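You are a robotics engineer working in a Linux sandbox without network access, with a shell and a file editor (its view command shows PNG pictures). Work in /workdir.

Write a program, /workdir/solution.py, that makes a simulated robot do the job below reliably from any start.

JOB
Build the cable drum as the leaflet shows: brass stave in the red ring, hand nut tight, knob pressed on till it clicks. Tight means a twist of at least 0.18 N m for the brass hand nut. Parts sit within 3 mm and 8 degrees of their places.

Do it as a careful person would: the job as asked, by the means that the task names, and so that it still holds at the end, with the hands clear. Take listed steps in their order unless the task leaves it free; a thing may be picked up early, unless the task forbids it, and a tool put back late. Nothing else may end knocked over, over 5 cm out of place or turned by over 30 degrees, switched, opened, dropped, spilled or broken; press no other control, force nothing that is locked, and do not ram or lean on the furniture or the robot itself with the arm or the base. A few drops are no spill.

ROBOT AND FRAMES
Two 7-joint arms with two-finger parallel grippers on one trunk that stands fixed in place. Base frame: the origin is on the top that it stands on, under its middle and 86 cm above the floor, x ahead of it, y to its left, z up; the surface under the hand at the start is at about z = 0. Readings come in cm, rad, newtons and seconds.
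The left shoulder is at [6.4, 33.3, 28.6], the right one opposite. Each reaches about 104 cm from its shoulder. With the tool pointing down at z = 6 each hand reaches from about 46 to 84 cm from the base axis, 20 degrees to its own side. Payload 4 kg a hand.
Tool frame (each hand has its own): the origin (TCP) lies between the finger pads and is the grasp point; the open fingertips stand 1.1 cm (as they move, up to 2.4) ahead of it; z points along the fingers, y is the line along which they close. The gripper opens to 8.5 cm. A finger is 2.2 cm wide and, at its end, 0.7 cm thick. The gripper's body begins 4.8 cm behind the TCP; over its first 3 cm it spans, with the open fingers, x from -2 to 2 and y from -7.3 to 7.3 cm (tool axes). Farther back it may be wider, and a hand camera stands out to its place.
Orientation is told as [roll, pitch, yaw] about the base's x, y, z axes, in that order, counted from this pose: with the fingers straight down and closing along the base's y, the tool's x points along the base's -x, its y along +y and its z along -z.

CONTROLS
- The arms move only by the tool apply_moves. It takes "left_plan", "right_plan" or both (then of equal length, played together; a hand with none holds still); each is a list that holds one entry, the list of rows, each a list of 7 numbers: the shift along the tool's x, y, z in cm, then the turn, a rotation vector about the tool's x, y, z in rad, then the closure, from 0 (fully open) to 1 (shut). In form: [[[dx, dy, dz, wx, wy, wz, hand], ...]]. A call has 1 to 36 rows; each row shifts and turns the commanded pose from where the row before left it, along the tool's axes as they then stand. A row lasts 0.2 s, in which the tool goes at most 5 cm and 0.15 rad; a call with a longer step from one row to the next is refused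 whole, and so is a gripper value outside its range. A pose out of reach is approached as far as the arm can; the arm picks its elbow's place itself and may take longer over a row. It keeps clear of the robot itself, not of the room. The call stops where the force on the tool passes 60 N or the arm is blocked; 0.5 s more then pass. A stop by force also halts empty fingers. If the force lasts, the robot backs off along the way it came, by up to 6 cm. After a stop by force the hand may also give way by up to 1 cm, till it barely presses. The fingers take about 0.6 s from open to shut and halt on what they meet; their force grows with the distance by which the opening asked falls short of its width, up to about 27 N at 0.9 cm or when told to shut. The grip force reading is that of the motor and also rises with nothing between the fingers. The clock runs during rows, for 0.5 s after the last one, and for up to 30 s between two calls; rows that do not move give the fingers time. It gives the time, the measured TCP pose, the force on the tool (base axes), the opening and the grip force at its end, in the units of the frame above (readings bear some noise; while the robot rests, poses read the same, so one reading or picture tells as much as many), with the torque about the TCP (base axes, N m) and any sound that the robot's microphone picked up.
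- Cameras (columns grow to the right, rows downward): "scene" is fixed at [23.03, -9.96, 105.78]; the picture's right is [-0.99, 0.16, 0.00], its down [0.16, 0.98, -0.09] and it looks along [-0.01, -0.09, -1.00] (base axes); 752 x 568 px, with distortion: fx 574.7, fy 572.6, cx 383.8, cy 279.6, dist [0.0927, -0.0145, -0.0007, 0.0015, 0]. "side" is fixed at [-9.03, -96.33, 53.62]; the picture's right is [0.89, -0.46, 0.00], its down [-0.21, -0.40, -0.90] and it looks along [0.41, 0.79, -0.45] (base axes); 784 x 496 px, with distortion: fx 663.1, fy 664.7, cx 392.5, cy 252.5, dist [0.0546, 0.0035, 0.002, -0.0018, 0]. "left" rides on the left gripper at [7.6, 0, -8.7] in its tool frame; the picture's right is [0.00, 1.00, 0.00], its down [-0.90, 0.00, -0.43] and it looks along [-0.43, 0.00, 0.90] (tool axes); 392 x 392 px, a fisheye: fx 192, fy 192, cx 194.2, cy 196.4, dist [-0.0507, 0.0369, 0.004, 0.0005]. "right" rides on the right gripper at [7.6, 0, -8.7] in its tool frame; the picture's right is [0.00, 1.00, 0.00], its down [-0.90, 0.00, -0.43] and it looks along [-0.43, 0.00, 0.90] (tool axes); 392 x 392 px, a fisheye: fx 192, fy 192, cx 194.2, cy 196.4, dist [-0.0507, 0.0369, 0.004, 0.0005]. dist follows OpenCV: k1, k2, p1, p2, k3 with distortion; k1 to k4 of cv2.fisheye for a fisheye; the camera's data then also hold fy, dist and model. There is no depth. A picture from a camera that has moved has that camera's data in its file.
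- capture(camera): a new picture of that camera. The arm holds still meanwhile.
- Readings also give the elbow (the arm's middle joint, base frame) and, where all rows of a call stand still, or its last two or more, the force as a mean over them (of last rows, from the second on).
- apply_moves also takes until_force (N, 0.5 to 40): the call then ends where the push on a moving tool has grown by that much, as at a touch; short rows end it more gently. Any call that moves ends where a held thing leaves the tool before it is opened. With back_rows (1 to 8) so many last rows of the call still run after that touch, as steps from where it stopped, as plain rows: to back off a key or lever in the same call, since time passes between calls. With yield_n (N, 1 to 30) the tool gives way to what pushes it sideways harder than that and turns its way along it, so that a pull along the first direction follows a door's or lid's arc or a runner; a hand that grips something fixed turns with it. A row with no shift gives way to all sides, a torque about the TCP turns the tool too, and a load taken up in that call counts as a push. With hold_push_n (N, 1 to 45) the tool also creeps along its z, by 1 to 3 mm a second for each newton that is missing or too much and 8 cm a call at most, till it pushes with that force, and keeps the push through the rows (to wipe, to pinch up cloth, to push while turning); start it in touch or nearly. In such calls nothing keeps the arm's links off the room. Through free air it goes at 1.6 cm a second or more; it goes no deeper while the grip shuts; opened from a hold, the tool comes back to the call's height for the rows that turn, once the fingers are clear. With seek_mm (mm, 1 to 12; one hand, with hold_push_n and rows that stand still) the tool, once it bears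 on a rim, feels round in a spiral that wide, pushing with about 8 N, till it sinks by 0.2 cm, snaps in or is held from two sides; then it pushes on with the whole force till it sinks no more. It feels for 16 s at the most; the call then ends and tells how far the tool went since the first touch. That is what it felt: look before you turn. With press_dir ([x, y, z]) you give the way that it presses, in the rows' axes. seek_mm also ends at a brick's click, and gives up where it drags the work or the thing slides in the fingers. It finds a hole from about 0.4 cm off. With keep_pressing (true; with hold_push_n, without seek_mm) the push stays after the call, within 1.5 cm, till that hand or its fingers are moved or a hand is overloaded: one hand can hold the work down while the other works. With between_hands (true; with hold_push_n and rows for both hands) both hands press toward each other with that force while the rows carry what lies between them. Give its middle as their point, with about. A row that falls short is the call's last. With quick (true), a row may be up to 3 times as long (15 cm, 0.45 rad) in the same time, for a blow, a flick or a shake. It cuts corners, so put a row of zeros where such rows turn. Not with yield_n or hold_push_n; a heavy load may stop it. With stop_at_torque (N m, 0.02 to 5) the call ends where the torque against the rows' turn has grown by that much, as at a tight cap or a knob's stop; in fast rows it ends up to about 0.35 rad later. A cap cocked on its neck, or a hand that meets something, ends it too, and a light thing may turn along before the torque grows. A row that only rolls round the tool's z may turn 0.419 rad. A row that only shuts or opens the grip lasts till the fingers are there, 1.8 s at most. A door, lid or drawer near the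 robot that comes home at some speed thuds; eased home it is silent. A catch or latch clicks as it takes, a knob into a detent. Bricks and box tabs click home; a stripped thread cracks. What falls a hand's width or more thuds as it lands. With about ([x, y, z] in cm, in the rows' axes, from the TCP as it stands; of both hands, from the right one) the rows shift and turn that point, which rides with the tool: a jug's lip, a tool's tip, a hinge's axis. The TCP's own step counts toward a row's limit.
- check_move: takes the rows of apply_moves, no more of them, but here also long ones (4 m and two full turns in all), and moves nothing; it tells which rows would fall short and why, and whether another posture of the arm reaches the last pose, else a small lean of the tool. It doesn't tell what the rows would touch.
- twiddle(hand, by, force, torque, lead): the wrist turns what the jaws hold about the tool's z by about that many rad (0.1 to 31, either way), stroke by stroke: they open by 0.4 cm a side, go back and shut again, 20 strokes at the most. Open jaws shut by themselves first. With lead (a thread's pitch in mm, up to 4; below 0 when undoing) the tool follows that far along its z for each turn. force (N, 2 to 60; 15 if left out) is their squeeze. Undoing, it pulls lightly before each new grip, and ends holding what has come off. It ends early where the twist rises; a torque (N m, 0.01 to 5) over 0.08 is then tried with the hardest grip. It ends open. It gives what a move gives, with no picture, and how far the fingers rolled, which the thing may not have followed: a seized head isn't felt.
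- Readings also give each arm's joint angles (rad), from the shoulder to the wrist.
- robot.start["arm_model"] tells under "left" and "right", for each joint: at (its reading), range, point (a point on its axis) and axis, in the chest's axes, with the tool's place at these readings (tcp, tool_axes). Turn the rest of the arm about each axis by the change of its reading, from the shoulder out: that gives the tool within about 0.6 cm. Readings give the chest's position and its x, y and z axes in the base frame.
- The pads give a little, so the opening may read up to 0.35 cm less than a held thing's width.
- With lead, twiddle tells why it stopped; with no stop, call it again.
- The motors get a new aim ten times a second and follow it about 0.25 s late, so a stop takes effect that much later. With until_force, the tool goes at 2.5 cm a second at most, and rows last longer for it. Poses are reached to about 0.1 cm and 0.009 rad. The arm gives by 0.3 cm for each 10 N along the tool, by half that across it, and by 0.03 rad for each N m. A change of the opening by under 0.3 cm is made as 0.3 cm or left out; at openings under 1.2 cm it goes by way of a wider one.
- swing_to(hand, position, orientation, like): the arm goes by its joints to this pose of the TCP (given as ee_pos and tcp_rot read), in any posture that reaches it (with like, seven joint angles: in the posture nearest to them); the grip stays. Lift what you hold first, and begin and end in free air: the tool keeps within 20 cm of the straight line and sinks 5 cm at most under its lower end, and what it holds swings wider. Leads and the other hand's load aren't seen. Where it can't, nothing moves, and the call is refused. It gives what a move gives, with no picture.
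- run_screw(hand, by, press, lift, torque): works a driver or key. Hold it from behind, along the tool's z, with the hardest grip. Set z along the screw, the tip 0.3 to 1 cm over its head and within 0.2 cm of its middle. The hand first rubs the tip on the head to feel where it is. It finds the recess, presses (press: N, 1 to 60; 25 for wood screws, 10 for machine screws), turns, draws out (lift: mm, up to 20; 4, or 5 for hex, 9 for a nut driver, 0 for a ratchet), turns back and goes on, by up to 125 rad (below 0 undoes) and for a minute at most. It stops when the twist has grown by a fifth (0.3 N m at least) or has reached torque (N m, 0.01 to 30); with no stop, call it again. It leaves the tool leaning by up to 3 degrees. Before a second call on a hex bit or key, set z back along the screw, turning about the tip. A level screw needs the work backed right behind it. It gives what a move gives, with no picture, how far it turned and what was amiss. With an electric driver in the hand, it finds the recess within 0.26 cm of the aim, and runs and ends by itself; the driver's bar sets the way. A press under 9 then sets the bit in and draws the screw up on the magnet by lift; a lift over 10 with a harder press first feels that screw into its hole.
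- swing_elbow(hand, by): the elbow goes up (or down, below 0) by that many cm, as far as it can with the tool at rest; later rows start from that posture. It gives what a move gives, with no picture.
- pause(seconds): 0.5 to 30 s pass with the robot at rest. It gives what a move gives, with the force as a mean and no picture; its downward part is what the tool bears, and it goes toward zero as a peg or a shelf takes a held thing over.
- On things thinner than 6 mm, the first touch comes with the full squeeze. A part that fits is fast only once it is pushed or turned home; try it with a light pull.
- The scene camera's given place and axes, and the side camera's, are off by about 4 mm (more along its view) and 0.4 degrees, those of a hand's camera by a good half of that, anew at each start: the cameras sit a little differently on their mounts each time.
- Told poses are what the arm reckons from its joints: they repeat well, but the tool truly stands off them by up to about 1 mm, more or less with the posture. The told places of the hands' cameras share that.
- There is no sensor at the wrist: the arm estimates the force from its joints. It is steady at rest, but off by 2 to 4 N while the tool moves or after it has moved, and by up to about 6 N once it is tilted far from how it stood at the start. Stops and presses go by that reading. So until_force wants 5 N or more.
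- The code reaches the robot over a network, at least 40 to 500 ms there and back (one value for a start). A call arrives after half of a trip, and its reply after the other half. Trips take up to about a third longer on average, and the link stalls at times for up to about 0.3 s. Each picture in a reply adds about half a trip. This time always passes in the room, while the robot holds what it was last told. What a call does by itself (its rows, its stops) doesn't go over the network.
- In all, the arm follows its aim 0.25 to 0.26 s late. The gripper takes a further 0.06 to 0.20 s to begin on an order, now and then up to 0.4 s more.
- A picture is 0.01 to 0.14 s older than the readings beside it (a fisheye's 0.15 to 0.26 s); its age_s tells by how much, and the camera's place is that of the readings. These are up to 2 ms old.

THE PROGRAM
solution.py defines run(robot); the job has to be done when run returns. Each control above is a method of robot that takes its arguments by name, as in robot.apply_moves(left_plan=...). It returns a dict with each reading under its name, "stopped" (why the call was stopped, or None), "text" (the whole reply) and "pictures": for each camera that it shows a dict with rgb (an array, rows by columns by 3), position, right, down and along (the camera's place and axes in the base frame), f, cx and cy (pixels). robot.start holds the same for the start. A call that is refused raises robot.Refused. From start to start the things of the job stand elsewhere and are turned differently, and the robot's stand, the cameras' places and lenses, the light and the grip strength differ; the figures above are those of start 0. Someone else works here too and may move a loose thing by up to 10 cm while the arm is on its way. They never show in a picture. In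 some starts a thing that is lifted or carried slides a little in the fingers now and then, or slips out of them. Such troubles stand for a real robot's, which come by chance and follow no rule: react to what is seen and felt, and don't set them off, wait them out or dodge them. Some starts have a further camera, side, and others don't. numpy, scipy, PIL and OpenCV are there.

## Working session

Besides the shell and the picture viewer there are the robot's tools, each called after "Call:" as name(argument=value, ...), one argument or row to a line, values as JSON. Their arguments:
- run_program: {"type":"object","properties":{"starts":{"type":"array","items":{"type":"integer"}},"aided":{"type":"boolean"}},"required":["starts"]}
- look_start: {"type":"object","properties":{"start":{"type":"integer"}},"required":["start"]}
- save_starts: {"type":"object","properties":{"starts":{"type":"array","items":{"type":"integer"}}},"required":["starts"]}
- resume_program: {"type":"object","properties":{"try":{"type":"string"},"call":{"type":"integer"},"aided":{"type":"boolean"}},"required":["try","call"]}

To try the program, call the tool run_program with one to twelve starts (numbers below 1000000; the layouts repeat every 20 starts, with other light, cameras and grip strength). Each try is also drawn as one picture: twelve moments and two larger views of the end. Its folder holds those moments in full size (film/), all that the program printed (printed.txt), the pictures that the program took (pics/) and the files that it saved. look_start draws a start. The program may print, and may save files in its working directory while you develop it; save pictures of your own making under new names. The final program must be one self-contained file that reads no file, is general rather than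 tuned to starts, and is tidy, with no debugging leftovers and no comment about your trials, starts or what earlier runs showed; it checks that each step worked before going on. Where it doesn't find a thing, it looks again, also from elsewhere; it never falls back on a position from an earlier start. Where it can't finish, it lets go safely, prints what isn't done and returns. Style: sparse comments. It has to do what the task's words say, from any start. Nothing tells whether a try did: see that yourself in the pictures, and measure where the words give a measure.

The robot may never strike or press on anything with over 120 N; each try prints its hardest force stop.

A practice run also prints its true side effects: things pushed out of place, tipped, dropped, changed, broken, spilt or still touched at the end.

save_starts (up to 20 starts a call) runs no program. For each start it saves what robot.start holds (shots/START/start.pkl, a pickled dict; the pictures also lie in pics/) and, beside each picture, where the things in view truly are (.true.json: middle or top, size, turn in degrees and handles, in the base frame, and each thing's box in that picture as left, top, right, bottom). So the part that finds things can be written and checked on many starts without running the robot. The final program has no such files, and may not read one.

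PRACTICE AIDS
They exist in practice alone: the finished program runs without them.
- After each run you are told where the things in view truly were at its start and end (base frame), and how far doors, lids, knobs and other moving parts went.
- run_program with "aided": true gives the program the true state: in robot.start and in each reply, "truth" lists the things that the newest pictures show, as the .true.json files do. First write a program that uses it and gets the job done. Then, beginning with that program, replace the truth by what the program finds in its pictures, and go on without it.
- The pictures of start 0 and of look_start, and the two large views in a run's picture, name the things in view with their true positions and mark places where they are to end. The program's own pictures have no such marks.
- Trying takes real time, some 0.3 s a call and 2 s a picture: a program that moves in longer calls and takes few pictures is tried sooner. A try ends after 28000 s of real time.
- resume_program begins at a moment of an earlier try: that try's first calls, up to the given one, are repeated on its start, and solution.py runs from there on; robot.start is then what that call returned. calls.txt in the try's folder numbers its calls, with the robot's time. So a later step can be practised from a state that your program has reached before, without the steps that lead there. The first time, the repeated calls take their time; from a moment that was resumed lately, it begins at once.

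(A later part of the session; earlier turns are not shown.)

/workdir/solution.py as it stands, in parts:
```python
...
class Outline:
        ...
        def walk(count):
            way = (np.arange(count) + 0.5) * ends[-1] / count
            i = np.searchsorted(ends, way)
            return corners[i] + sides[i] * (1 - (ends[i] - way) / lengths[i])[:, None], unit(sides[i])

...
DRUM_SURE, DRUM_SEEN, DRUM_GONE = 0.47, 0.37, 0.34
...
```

```bash
cd /workdir && export OMP_NUM_THREADS=1 && python3 w/build.py final && cp -r src src_026 && cp solution.py w/final_026.py && wc -l solution.py && awk 'length>120{print FILENAME": "FNR": "length}' solution.py; python3 -m pyflakes solution.py 2>&1 | head; python3 - <<'E'
import ast,re
s=open('/workdir/solution.py').read(); t=ast.parse(s)
names=[]
for n in ast.walk(t):
    if isinstance(n,(ast.FunctionDef,ast.ClassDef)): names.append(n.name)
for n in t.body:
    if isinstance(n,ast.Assign):
        for x in ast.walk(n.targets[0]):
            if isinstance(x,ast.Name): names.append(x.id)
    if isinstance(n,(ast.Import,ast.ImportFrom)):
        names+=[a.asname or a.name for a in n.names]
for n in set(names):
    if len(re.findall(r'\b'+n+r'\b',s))<2: print('unused',n)
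print([l for l in s.splitlines() if 'print(' in l or 'open(' in l or 'truth' in l])
E
cat src/30_vision.py
```

```text
2278 solution.py
python3.13: No module named pyflakes
unused run
["        print(f'Stopped: {trouble}. Not done: ' + ', '.join(step.body.name for step in undone) + '.')"]
# ---------------------------------------------------------------- pictures

TOOL_DOWN = np.diag([-1.0, 1.0, -1.0])
TONES = np.array([[1 / 3, 1 / 3, 1 / 3], [0.5, 0, -0.5], [-1.35, 2.35, -1]], np.float32)
MIX = np.array([[0.58, 0.58, 0.58], [1.4, -1.4, 0], [0.7, 0.7, -1.4]], np.float32)


def camera_pose(picture):
    u, _, v = np.linalg.svd(np.column_stack([picture['right'], picture['down'], picture['along']]))
    return frame(picture['position'], u @ v)


def sample(image, uv):
    flat = np.asarray(uv, np.float32).reshape(-1, 2)
    padded = np.zeros((len(flat) // 256 + 1, 256, 2), np.float32)
    padded.reshape(-1, 2)[:len(flat)] = flat
    values = cv2.remap(image, padded, None, cv2.INTER_LINEAR, borderMode=cv2.BORDER_REPLICATE)
    return values.reshape((-1,) + image.shape[2:])[:len(flat)].reshape(uv.shape[:-1] + image.shape[2:])


def likeness(tones, stuff):
    """From 0 to 1, how much these tones look like the stuff."""
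    return np.exp(-0.5 * (((tones - LOOKS[stuff, 0]) / LOOKS[stuff, 1]) ** 2).sum(-1))


class Mount:
    """Where a camera sits on what carries it."""

    def __init__(self, pose):
        self.pose = pose


class Shot:
    """A picture and where it was taken from. Groups of balls that stand in its way are blanked out."""

    def __init__(self, picture, mount, carrier=np.eye(4), blockers=()):
        self.mount, self.carrier = mount, carrier
        self.rgb = np.asarray(picture['rgb'], np.uint8)
        self.focal = np.array([picture['f'], picture.get('fy', picture['f'])])
        self.centre = np.array([picture['cx'], picture['cy']])
        self.fisheye = picture.get('model') == 'fisheye'
        self.dist = np.r_[picture.get('dist', []), np.zeros(5)]
        self.clear = np.zeros(self.rgb.shape[:2], np.uint8)
        self.clear[4:-4, 4:-4] = 1
        if self.fisheye:
            rows, columns = np.indices(self.clear.shape)
            self.clear[np.hypot(columns - self.centre[0], rows - self.centre[1]) > 1.06 * self.focal[0]] = 0
        for balls in blockers:
            self.blank(self.clear, (balls[:, None, :3] + (balls[:, None, 3:] + 0.08) * directions(24)).reshape(-1, 3))

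    def blank(self, mask, points):
        points = points[local(self.pose, points)[:, 2] > 0.5]
        if len(points) > 2:
            cv2.fillConvexPoly(mask, cv2.convexHull(np.rint(self.project(points)).astype(np.int32)), 0)

    def without(self, things):
        """The mask of the pixels that show none of the things."""
        mask = self.clear.copy()
        for thing in things:
            for solid in thing.body.solids:
                self.blank(mask, carry(thing.pose, solid.hull()))
        return cv2.erode(mask, None)

    @cached_property
    def tones(self):
        """Brightness, warmth and tint, balanced on the wood of the bench."""
        tones = np.log(cv2.GaussianBlur(self.rgb.astype(np.float32), (0, 0), 0.7) + 4) @ TONES.T
        wood = tones[((tones > (3.8, 0.12, -0.3)) & (tones < (5.5, 0.6, 0.3))).all(2) & (self.clear > 0)]
        return tones + np.float32(LOOKS[WOOD][0] - (np.median(wood, 0) if len(wood) > 500 else (4.85, 0.22, 0.03)))

    @cached_property
    def mixed(self):
        return self.rgb.astype(np.float32) @ MIX.T

    @cached_property
    def grain(self):
        """The doubled direction of the edge at each pixel, as a vector that is shorter for faint edges."""
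        smooth = cv2.GaussianBlur(self.mixed, (0, 0), 0.7)
        dx, dy = (cv2.Sobel(smooth, cv2.CV_32F, *order, scale=0.125) for order in ((1, 0), (0, 1)))
        xx, xy, yy = (dx * dx).sum(2), (dx * dy).sum(2), (dy * dy).sum(2)
        return np.dstack([xx - yy, 2 * xy]) * (self.clear / (xx + yy + 40))[..., None].astype(np.float32)

    @property
    def pose(self):
        return self.carrier @ self.mount.pose

    @property
    def eye(self):
        return self.pose[:3, 3]

    def project(self, points):
        x, y, z = np.moveaxis(local(self.pose, points), -1, 0)
        k = self.dist
        if self.fisheye:
            r = np.hypot(x, y) + 1e-9
            t = np.minimum(np.arctan2(r, z), 1.4)
            t2 = t * t
            scale = t * (1 + t2 * (k[0] + t2 * (k[1] + t2 * (k[2] + t2 * k[3])))) / r
            u, v = x * scale, y * scale
        else:
            z = np.maximum(z, 0.7 * np.hypot(x, y) + 1e-6)
            x, y = x / z, y / z
            r2 = x * x + y * y
            scale = 1 + r2 * (k[0] + r2 * (k[1] + r2 * k[4]))
            u = x * scale + 2 * k[2] * x * y + k[3] * (r2 + 2 * x * x)
            v = y * scale + k[2] * (r2 + 2 * y * y) + 2 * k[3] * x * y
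        return np.stack([u, v], -1) * self.focal + self.centre

    def slopes(self, points):
        """Pixels of the points and how they move per cm along each axis."""
        uv = self.project(points[:, None] + np.vstack([np.zeros(3), np.eye(3) * 0.01]))
        return uv[:, 0], (uv[:, 1:] - uv[:, :1]) * 100

    def shows(self, points, others=()):
        ok = sample(self.clear, self.project(points)) > 0
        for thing in others:
            ok &= ~thing.hides(points, self.eye)
        return ok

    def tones_at(self, points):
        return sample(self.tones, self.project(points))

    def outline(self, body, pose, others=()):
        """Visible edge points of a body: their places, pixels, image normals and slopes."""
        points, tangents = body.edges(local(pose, self.eye))
        points, tangents = carry(pose, points), tangents @ pose[:3, :3].T
        uv, slopes = self.slopes(points)
        along = np.einsum('ni,nij->nj', tangents, slopes)
        ok = self.shows(points, others) & (np.linalg.norm(along, axis=1) > 0.3 * np.abs(slopes).max((1, 2)))
        return points[ok], uv[ok], unit(along[ok, ::-1] * (1, -1)), slopes[ok]

    def find_edges(self, uv, normals, reach):
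        """How far along each normal the picture has an edge, and how strong that is."""
        steps = np.arange(-reach - 1.5, reach + 1.6, 0.5)
        line = uv[:, None] + normals[:, None] * steps[:, None]
        aside = normals[:, None, ::-1] * (0.8, -0.8)
        profile = sum(sample(self.mixed, line + k * aside) for k in (-1, 0, 1)) / 3
        change = np.linalg.norm(profile[:, 3:] - profile[:, :-3], axis=2) / 1.5
        steps = steps[2:-2] + 0.25
        steps = np.r_[steps[0] - 0.5, steps][1:change.shape[1] - 1]
        before, here, after = change[:, :-2], change[:, 1:-1], change[:, 2:]
        merit = np.sqrt(here) * np.exp(-0.7 * (steps / reach) ** 2) * ((here >= before) & (here > after))
        rows, best = np.arange(len(uv)), merit.argmax(1)
        a, b, c = before[rows, best], here[rows, best], after[rows, best]
        offset = steps[best] + 0.25 * np.clip((a - c) / np.minimum(a - 2 * b + c, -1e-6), -1, 1)
        return offset, b * (merit[rows, best] > 0)


class Fit(Thing):
    """A thing as it was fitted to pictures. support is the share of its edge points that they bear out."""

    def __init__(self, body, pose, support):
        super().__init__(body, pose)
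        self.support = support


FREE = np.array([3, 3, 3, 1, 1, 1])
FLAT = np.array([3, 3, 1e-3, 1e-4, 1e-4, 1])
UNTURNED = np.array([3, 3, 1e-3, 1e-4, 1e-4, 1e-4])
LEANING = np.array([1, 1, 0.05, 0.03, 0.03, 0.05])
ON_A_GUIDE = np.array([0.01, 0.01, 1, 0.01, 0.01, 0.1])
HELD = np.array([0.3, 0.3, 0.005, 0.003, 0.01, 0.1])
HELD_BY_FLATS = np.array([0.3, 0.3, 0.005, 0.003, 0.01, 1e-4])


def fit(body, pose, shots, slack=FREE, reaches=(3, 2, 1.5, 1.5), others=(), axes=np.eye(3), mount=None):
    """Moves a body till its edges lie on those of the shots.

    slack is how far it is expected to shift along and turn about the axes. A mount is corrected along with it.
    """
    slack = np.r_[slack, [0.3] * 3 + [0.01] * 3 if mount else []]
    gone, support = np.zeros(len(slack)), 0.0
    for reach in reaches:
        pivot = carry(pose, body.middle)
        rows, offsets, strengths = [], [], []
        for shot in shots:
            points, uv, normals, slopes = shot.outline(body, pose, others)
            if len(points) < 4:
                continue
            offset, strength = shot.find_edges(uv, normals, reach)
            pull = np.einsum('nij,nj->ni', slopes, normals)
            row = [pull @ axes, np.cross(points - pivot, pull) @ axes]
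            if mount:
                rot = shot.pose[:3, :3] * (shot.mount is mount)
                row += [-pull @ rot, -np.cross(points - shot.eye, pull) @ rot]
            rows.append(np.hstack(row))
            offsets.append(offset)
            strengths.append(strength)
        if not rows:
            break
        rows, offsets, strengths = np.vstack(rows), np.concatenate(offsets), np.concatenate(strengths)
        trust = np.clip((strengths - 2.5) / 9, 0, 1)
        step = np.zeros(len(slack))
        for width in np.geomspace(reach, max(0.3, reach / 5), 5):
            weights = trust / (1 + ((offsets - rows @ step) / width) ** 2) ** 2
            normal = rows.T @ (rows * weights[:, None]) + np.diag(slack ** -2.0)
            step = np.linalg.solve(normal, rows.T @ (weights * offsets) - gone / slack ** 2)
        gone += step
        pose = frame(pivot + axes @ step[:3], turn(axes @ step[3:6])) @ frame(-pivot) @ pose
        if mount:
            mount.pose = mount.pose @ frame(step[6:9], turn(step[9:]))
        support = np.mean(trust * np.exp(-((offsets - rows @ step) / 0.7) ** 2))
    return Fit(body, pose, support)


def slide(body, pose, shots, shifts, others=()):
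    """The best of the shifts (n, 3) for a body to lie along the edges of the shots, and how well it then does."""
    total, count = np.zeros(len(shifts)), 30
    for shot in shots:
        _, uv, normals, slopes = (values[::1 + len(body.rims[0]) // 250] for values in shot.outline(body, pose, others))
        doubled = np.column_stack([normals[:, 0] ** 2 - normals[:, 1] ** 2, 2 * normals[:, 0] * normals[:, 1]])
        total += np.einsum('nsk,nk->s', sample(shot.grain, uv[:, None] + shifts @ slopes), doubled)
        count += len(uv)
    return frame(shifts[total.argmax()]) @ pose, total.max() / count


def window(across, pitch, heights=(0,)):
    line = np.arange(-round(across / pitch), round(across / pitch) + 1) * pitch
    return np.array(list(itertools.product(line, line, heights)))


def colouring(thing, shots, others=()):
    """From 0 to 1, how well the colours in the shots suit the thing."""
    total, count = 0.0, 1e-6
    for shot in shots:
        points, normals, stuffs = thing.body.faces(local(thing.pose, shot.eye))
        points, normals = carry(thing.pose, points), normals @ thing.pose[:3, :3].T
        ways = unit(shot.eye - points)
        facing = (ways * normals).sum(1)
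        stuffs = np.where(2 * facing * normals[:, 2] < ways[:, 2], MIRRORING_BENCH[stuffs], stuffs)
        facing *= shot.shows(points, others)
        total, count = total + facing @ likeness(shot.tones_at(points), stuffs), count + facing.sum()
    return total / count
```

```bash
cd /workdir && cat src/40_find.py; cat w/show.sh; sed -n 1,40p w/replay.py
```

```text
# ---------------------------------------------------------------- finding things

def seen_as(shots, points, stuff, others=()):
    """How much each point looks like the stuff, on average over the shots that show it, and how many do."""
    flat = points.reshape(-1, 3)
    total, count = np.zeros((2, len(flat)))
    for shot in shots:
        shown = shot.shows(flat, others)
        total += shown * likeness(shot.tones_at(flat), stuff)
        count += shown
    return (total / (count + 0.3)).reshape(points.shape[:-1]), count.reshape(points.shape[:-1])


class Patch:
    """A grid of points over a stretch of the bench, with their tones in each shot."""

    def __init__(self, shots, origin, xs, ys, heights=(1, 2, 3, 5, 6, 8), pitch=0.3):
        self.shots, self.pitch, self.views = shots, pitch, []
        lines = np.arange(*xs, pitch), np.arange(*ys, pitch), heights
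        self.grid = carry(origin, np.stack(np.meshgrid(*lines, indexing='ij'), -1))
        points = self.grid.reshape(-1, 3)
        for shot in shots:
            sharpness = shot.focal[0] / np.linalg.norm(points - shot.eye, axis=1)
            index = np.flatnonzero(sharpness > 3)
            uv = shot.project(points[index]).astype(np.float32)
            self.views.append((index, uv, (sharpness[index] / 6) ** 2, sample(shot.tones, uv)))

    def spots(self, stuff, radius, top=9.0, others=()):
        """The places up to top that look most like a blot of the stuff with this radius, and how much."""
        total, count = np.zeros((2, self.grid.size // 3))
        for shot, (index, uv, weights, tones) in zip(self.shots, self.views):
            free = sample(shot.without(others), uv) > 0
            total[index] += weights * free * likeness(tones, stuff)
            count[index] += weights * np.where(free, 1, 0.3)
        like, size = (total / (count + 0.5)).reshape(self.grid.shape[:-1]), radius / self.pitch
        score = ndimage.gaussian_filter(like, (0.55 * size, 0.55 * size, 0))
        score -= 0.8 * ndimage.gaussian_filter(like, (1.3 * size, 1.3 * size, 0))
        score[self.grid[..., 2] > top] = -1
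        width = 2 * int(0.7 * size) + 1
        peaks = score == ndimage.maximum_filter(score, (width, width, 5))
        order = np.argsort(-score[peaks])[:40]
        return self.grid[peaks][order], score[peaks][order]


def best_views(shots, point, radius, others, count=4):
    ring = point + with_z(polar(radius, around(8)), 0.5)
    worth = [shot.shows(ring, others).mean() ** 2 * shot.focal[0] / np.linalg.norm(shot.eye - point) for shot in shots]
    return [shots[i] for i in np.argsort(worth)[::-1][:count] if worth[i] > max(1.5, 0.4 * max(worth))]


def turned(body, pose, rot):
    """The pose after a turn about the body's own axes through the middle of its main solid."""
    hull = body.solids[0].hull()
    pivot = (hull.min(0) + hull.max(0)) / 2
    return pose @ frame(pivot, rot) @ frame(-pivot)


def lowest(body, pose):
    return carry(pose, body.hull)[:, 2].min()


OVERTURN = turn(np.pi * EX)
TRIAL_TILTS = {FLANGE: (0, 6, 12, 20), KNOB: (0, 30, 60, 90, 105, 125, 145, 162, 180), SPROCKET: (0, 15, 30, 160, 180)}


def attitudes(body):
    """Turns to try first, and rounds of further turns to try on the best fit so far."""
    if body is CRANK:
        return ([turn(EZ * yaw) for yaw in around(36)],
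                [turn(EZ * yaw) @ turn(EY * pitch) @ turn(EX * roll)
                 for yaw in (0, np.pi) for pitch in (-0.2, 0, 0.2) for roll in around(16)], [OVERTURN])
    tilts = np.radians(TRIAL_TILTS.get(body, (0, 27, 55, 75, 90) if body.height > 4 else (0, 20, 40, 65, 90)))
    first = [turn(EZ * yaw) @ turn(EY * lean) @ turn(-EZ * yaw) for lean in tilts
             for yaw in around(1 + int(np.sqrt(np.sin(lean)) * (9 + 4 * body.reach)))]
    if body is FLANGE:
        return first, [turn(EZ * yaw) for yaw in around(96)[:16]]
    if body is SPROCKET:
        return first + [turn(EZ * yaw) for yaw in (0.13, 0.26, 0.39)], [turn(EZ * yaw) for yaw in around(72)[:12]]
    return (first, [np.eye(3), OVERTURN]) if body is NUT else (first,)


def merit(found, shots, others):
    """From 0 to 1, how well edges and colours bear out a fit, and how well it rests on something and in nothing."""
    lines = max(slide(found.body, found.pose, shots, np.zeros((1, 3)), others)[1], 0)
    points, normals, _ = found.body.skin
    gaps = clearance(others, carry(found.pose, points - 0.15 * normals)[:, None], 0.0)
    resting = np.mean(gaps > 0) ** 2 / (1 + (max(gaps.min() - 0.15, 0) / 0.7) ** 4)
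    return np.sqrt(found.support * lines * colouring(found, shots, others)) * resting


LEVELS = np.array([0, 1, 1.2, 1.8, 2, 6.9, 13])
STEADY_TILTS = {KNOB: (0, 87, 104, 136, 180), NUT: (0, 90, 180), SPROCKET: (0, 180), CRANK: (0,), FLANGE: (0,)}


def steady_tilt(body, pose):
    """The nearest tilt at which the body can lie on a level face."""
    return min(np.radians(STEADY_TILTS.get(body, (0, 90, 180))), key=lambda angle: abs(angle - tilt(pose)))


def balanced(thing, others):
    """Whether the points on which a thing rests lie around its middle."""
    points = carry(thing.pose, np.vstack([thing.body.hull, thing.body.skin[0]]))
    gaps = clearance(others, points[:, None], 0.0)
    feet = points[gaps < max(gaps.min(), 0) + 0.45] - thing.middle
    return (feet[:, :2] @ polar(1.0, around(12)).T).max(0).min() > -0.4


def settle(body, pose, shots, others):
    """The fit and its merit, lying steadily on a level face unless the shots speak against that."""
    free = fit(body, pose, shots, FREE, (4, 3, 3, 2, 2, 1.5, 1.5), others)
    pose, steady = free.pose, steady_tilt(body, free.pose)
    fits = [(free, 0.6 if body.height > 4 and np.sin(tilt(pose)) < 0.3 else 0.9 if balanced(free, others) else 0.7)]
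    if abs(steady - tilt(pose)) < (0.8 if body is KNOB else 0.35):
        axis = np.r_[unit(pose[:2, 2]) * np.sin(steady), np.cos(steady)]
        pose = turned(body, pose, swing(EZ, axis @ pose[:3, :3]))
        feet = carry(pose, body.skin[0][::3]) * (1, 1, 0) + np.outer(LEVELS - 0.08, EZ)[:, None]
        gaps = LEVELS[clearance(others, feet, 0.0) < 0] - lowest(body, pose)
        fits += [(fit(body, raised(pose, gap), shots, FLAT, others=others), 1.0) for gap in sorted(gaps, key=abs)[:2]]
    return max(((found, weight * merit(found, shots, others)) for found, weight in fits), key=merit_of)


def recognise(body, spot, shots, others, origins=()):
    """The fit near the spot in which the body best suits the shots, and its merit."""
    first, *rounds = attitudes(body)
    near = [thing for thing in others if thing.distance(spot) < 9]

    def best_of(poses, shifts):
        plain, *guesses = (slide(body, pose, shots[:3], shifts, near) for pose in poses)
        ranked = [pose for pose, _ in sorted(guesses, key=merit_of)]
        steady = [pose for pose in ranked[:-3] if abs(steady_tilt(body, pose) - tilt(pose)) < 0.05]
        return [settle(body, pose, shots, near) for pose in [plain[0]] + steady[-1:] + ranked[-3:]]

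    poses = [frame(spot, rot) @ frame(-body.middle) for rot in first]
    level, heights = (LEVELS[LEVELS < spot[2]].max(), (0,)) if spot[2] > 7 else (1.8, (-1.8, -1.3, -0.8, 0))
    fits = best_of([raised(pose, level - lowest(body, pose)) for pose in poses],
                   window(0.8 + 0.25 * body.reach, 0.25, heights))
    for origin in origins:
        if np.hypot(*(origin.middle - spot)[:2]) < 2:
            found = fit(body, slide(body, origin.pose, shots, window(0.45, 0.15), near)[0], shots, FLAT, others=near)
            fits.append((found, merit(found, shots, near)))
    for further in rounds:
        pose = max(fits, key=merit_of)[0].pose
        fits += best_of([turned(body, pose, rot) for rot in further], window(0.4, 0.2, (-0.5, 0, 0.5)))
    return max(fits, key=merit_of)


SURE, PLAUSIBLE, DOUBTFUL = 0.36, 0.22, 0.14
TELLTALES = {  # the stuff, radius and greatest height of the blot by which a part is noticed
    FLANGE: (BLACK, 5.5, 2), CRANK: (ORANGE, 2.5, 3), COLLAR: (BLUE, 1.3, 3), BEARING: (RED, 1.8, 3),
    NUT: (BRASS, 1.6, 3), KNOB: (BLACK, 1.5, 3), SPROCKET: (STEEL, 2.4, 3), WASHER: (STEEL, 1.3, 3),
    SLEEVE: (STEEL, 1.5, 6), BRASS_STAVE: (AMBER, 1.2, 3), SILVER_STAVE: (STEEL, 1.2, 3)}


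def bare_around(found, shots, others):
    """The share of a fringe around the fit that shows wood. It is low for a piece of some larger thing."""
    wood = count = 20
    for shot in shots:
        outside = np.ones_like(shot.clear)
        shot.blank(outside, carry(found.pose, found.body.hull))
        width = 1 + max(2, round(0.9 * shot.focal[0] / np.linalg.norm(found.middle - shot.eye)))
        fringe = (cv2.erode(outside, None) > cv2.erode(outside, None, iterations=width)) & (shot.without(others) > 0)
        wood, count = wood + np.sum(likeness(shot.tones[fringe], WOOD) > 0.15), count + fringe.sum()
    return wood / count


def find_part(body, patch, others, hints=(), origins=()):
    """The part and its merit, free of the others: on the patch, at one of the hints, or as one of the origins lay."""
    masked = [thing for thing in others if thing.body not in TRAYS]
    spots, scores = patch.spots(*TELLTALES[body], masked)
    leads = [(origin.middle, 1.0) for origin in origins] + [*zip(spots[:10], scores / max(scores[0], 0.02))]
    best = None, 0.0
    for spot, share in leads + [(hint, 1.0) for hint in hints]:
        shots = best_views(patch.shots, spot, TELLTALES[body][1], others)
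        if shots and share > 0.25:
            found, worth = recognise(body, spot, shots, others, origins)
            worth *= share ** 0.3 * bare_around(found, shots, masked) ** 1.5
            best = max(best, (found, worth), key=merit_of)
        if best[1] > SURE:
            break
    return best


def best_on_guide(body, poses, shots, drum):
    """The best fit of a part on the drum that starts from one of the poses, and its merit."""
    fits = [fit(body, pose, shots, ON_A_GUIDE, others=[drum]) for pose in poses]
    return max(((found, np.sqrt(found.support * colouring(found, shots, [drum]))) for found in fits), key=merit_of)


def hexagon_agrees(pose, shot):
    """Whether the corners of the sprocket's hole point as the pose says, and not a tooth further on."""
    angles = around(72)
    corners, face = (carry(pose, with_z(polar(radius, angles), SPROCKET.height)) for radius in (0.69, 1.05))
    return np.linalg.norm(shot.tones_at(corners) - shot.tones_at(face), axis=1) @ np.cos(6 * angles) < 0


def rolled_knob(pose, closing, shot, others):
    """The pose of a gripped knob, whose ball may have rolled between the fingers as they closed."""
    ball, axis = carry(pose, KNOB.solids[0].centre), unit(np.cross(closing, pose[:3, 2]))
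    shifts = np.outer(np.linspace(-0.12, 0.12, 7), closing)
    angles = np.linspace(-0.3, 0.3, 13)
    poses = [frame(ball, turn(axis * angle)) @ frame(-ball) @ pose for angle in angles]
    scores = np.array([slide(KNOB, pose, [shot], shifts, others)[1] for pose in poses])
    return poses[np.argmax(scores + 0.04 * np.isclose(angles, 0))]


def find_tray(body, spots, shots, others):
    """The tray whose frame stands under one of the spots, with what belongs on it."""
    for spot in spots:
        views = best_views(shots, spot, 8, others)
        guesses = [slide(body, frame(spot * (1, 1, 0)) @ spin(yaw), views[:3], window(0.75, 0.25), others)
                   for yaw in around(120)]
        found = fit(body, max(guesses, key=merit_of)[0], views, FLAT, (4, 3, 2, 1.5), others)
        if found.support > 0.36:
            return found
    return None


def find_base(shots):
    """The black disc that has a red ring on its circle of holes."""
    angles, best = around(72), (0.02, None)
    centres, scores = Patch(shots, np.eye(4), (0, 85), (-65, 65), [1.2], 0.8).spots(BLACK, 6.5)
    for centre, score in zip(centres[:8], scores):
        red = seen_as(shots, centre + with_z(polar(4.2, angles), 0)[:, None] + with_z(polar(0.8, around(8)), 0), RED)[0]
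        red = ndimage.gaussian_filter1d(red.mean(1), 1.5, mode='wrap')
        if score * np.ptp(red) > best[0]:
            best = score * np.ptp(red), frame(centre * (1, 1, 0)) @ spin(angles[red.argmax()] + np.pi / 2)
    if best[1] is None:
        return None
    pose = max((slide(BASE, best[1] @ spin(a), shots, window(2.2, 0.2)) for a in np.linspace(-0.4, 0.4, 11)),
               key=merit_of)[0]
    return fit(BASE, pose, shots, FLAT, (4, 3, 2, 2))


def find_leaflet(shots, near):
    """The frame of the leaflet that faces the point near."""
    def lattice(xs, ys):
        return with_z(np.array(list(itertools.product(xs, ys))), 0)

    paper = carry(SHEET_LEAN, lattice((0.8, 4, 9, 15), np.linspace(-19.5, 19.5, 9)))
    wood = np.vstack([lattice((-1, -3), np.linspace(-19.5, 19.5, 9)), lattice((1, 4), (-24, -22, 22, 24))])

    def best_of(poses):
        turned = np.swapaxes(poses[:, :3, :3], 1, 2)
        score = 0
        for points, sign in ((paper, 1), (wood, -1)):
            points = points @ turned + poses[:, None, :3, 3]
            score = score + sign * (seen_as(shots, points, PAPER)[0] - seen_as(shots, points, WOOD)[0]).mean(1)
        return poses[score.argmax()], score.max()

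    def refined(pose):
        for step in (1.2, 0.4):
            pose, score = best_of(np.array([pose @ frame((x * step, y * step * 1.5, 0)) @ spin(a * step * 0.03)
                                            for x, y, a in itertools.product(range(-3, 4), repeat=3)]))
        return pose, score

    shifts = np.array([frame((x, y, 0)) for x in np.arange(9, 40, 1.5) for y in np.arange(-40, 41, 4.0)])
    guesses = sorted((best_of(frame(near * (1, 1, 0)) @ spin(a) @ shifts) for a in around(45)), key=merit_of)
    pose, score = max((refined(guess) for guess, _ in guesses[-5:]), key=merit_of)
    return pose if score > 0.5 else None


#!/bin/bash
# show.sh run start from to
grep -v "as much as was asked" /workdir/runs/$1_start$2/dev.txt | awk -F'[][]' -v a=$3 -v b=$4 '$2>=a && $2<=b' | sed -E 's/  +/ /g; s/\[ /[/g; s/ \]/]/g; s/(^|[^0-9])0\./\1./g' | cut -c1-${5:-150}
"""python3 w/replay.py RUNDIR [ncalls] : replays the recorded replies into the current sources (+dev); 'mock' continues kinematically"""
import sys,pickle,glob,numpy as np
src=''.join(open(f).read() for f in sorted(glob.glob('/workdir/src/*.py')))+'\n\n'+open('/workdir/w/dev.py').read()
open('/tmp/replay_sol.py','w').write(src); sys.path.insert(0,'/tmp')
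import replay_sol as S
class End(BaseException): pass
class Replay:
    class Refused(Exception): pass
    def __init__(s,d,n=10**9):
        s.start,s.log=pickle.load(open(d+'/rec.pkl','rb')); s.i=0; s.n=min(n,len(s.log))
    def __getattr__(s,name):
        def f(**kw):
            if s.i>=s.n or s.log[s.i][0]!=name: raise End(f'at {s.i}: asked {name}')
            o=s.log[s.i][2]; s.i+=1
            if isinstance(o,str): raise s.Refused(o)
            return o
        return f
def replay(d,n=10**9):
    S._D.quiet=True
    try: S.run(Replay(d,n))
    except End as e: print('end',e)
    return S._D.job
if __name__=='__main__':
    replay(sys.argv[1],*map(int,sys.argv[2:])); print('\n'.join(S._D.lines[-25:]))
```

```bash
cd /workdir
cmp solution.py w/final_026.py
```

```text
(no output)
```

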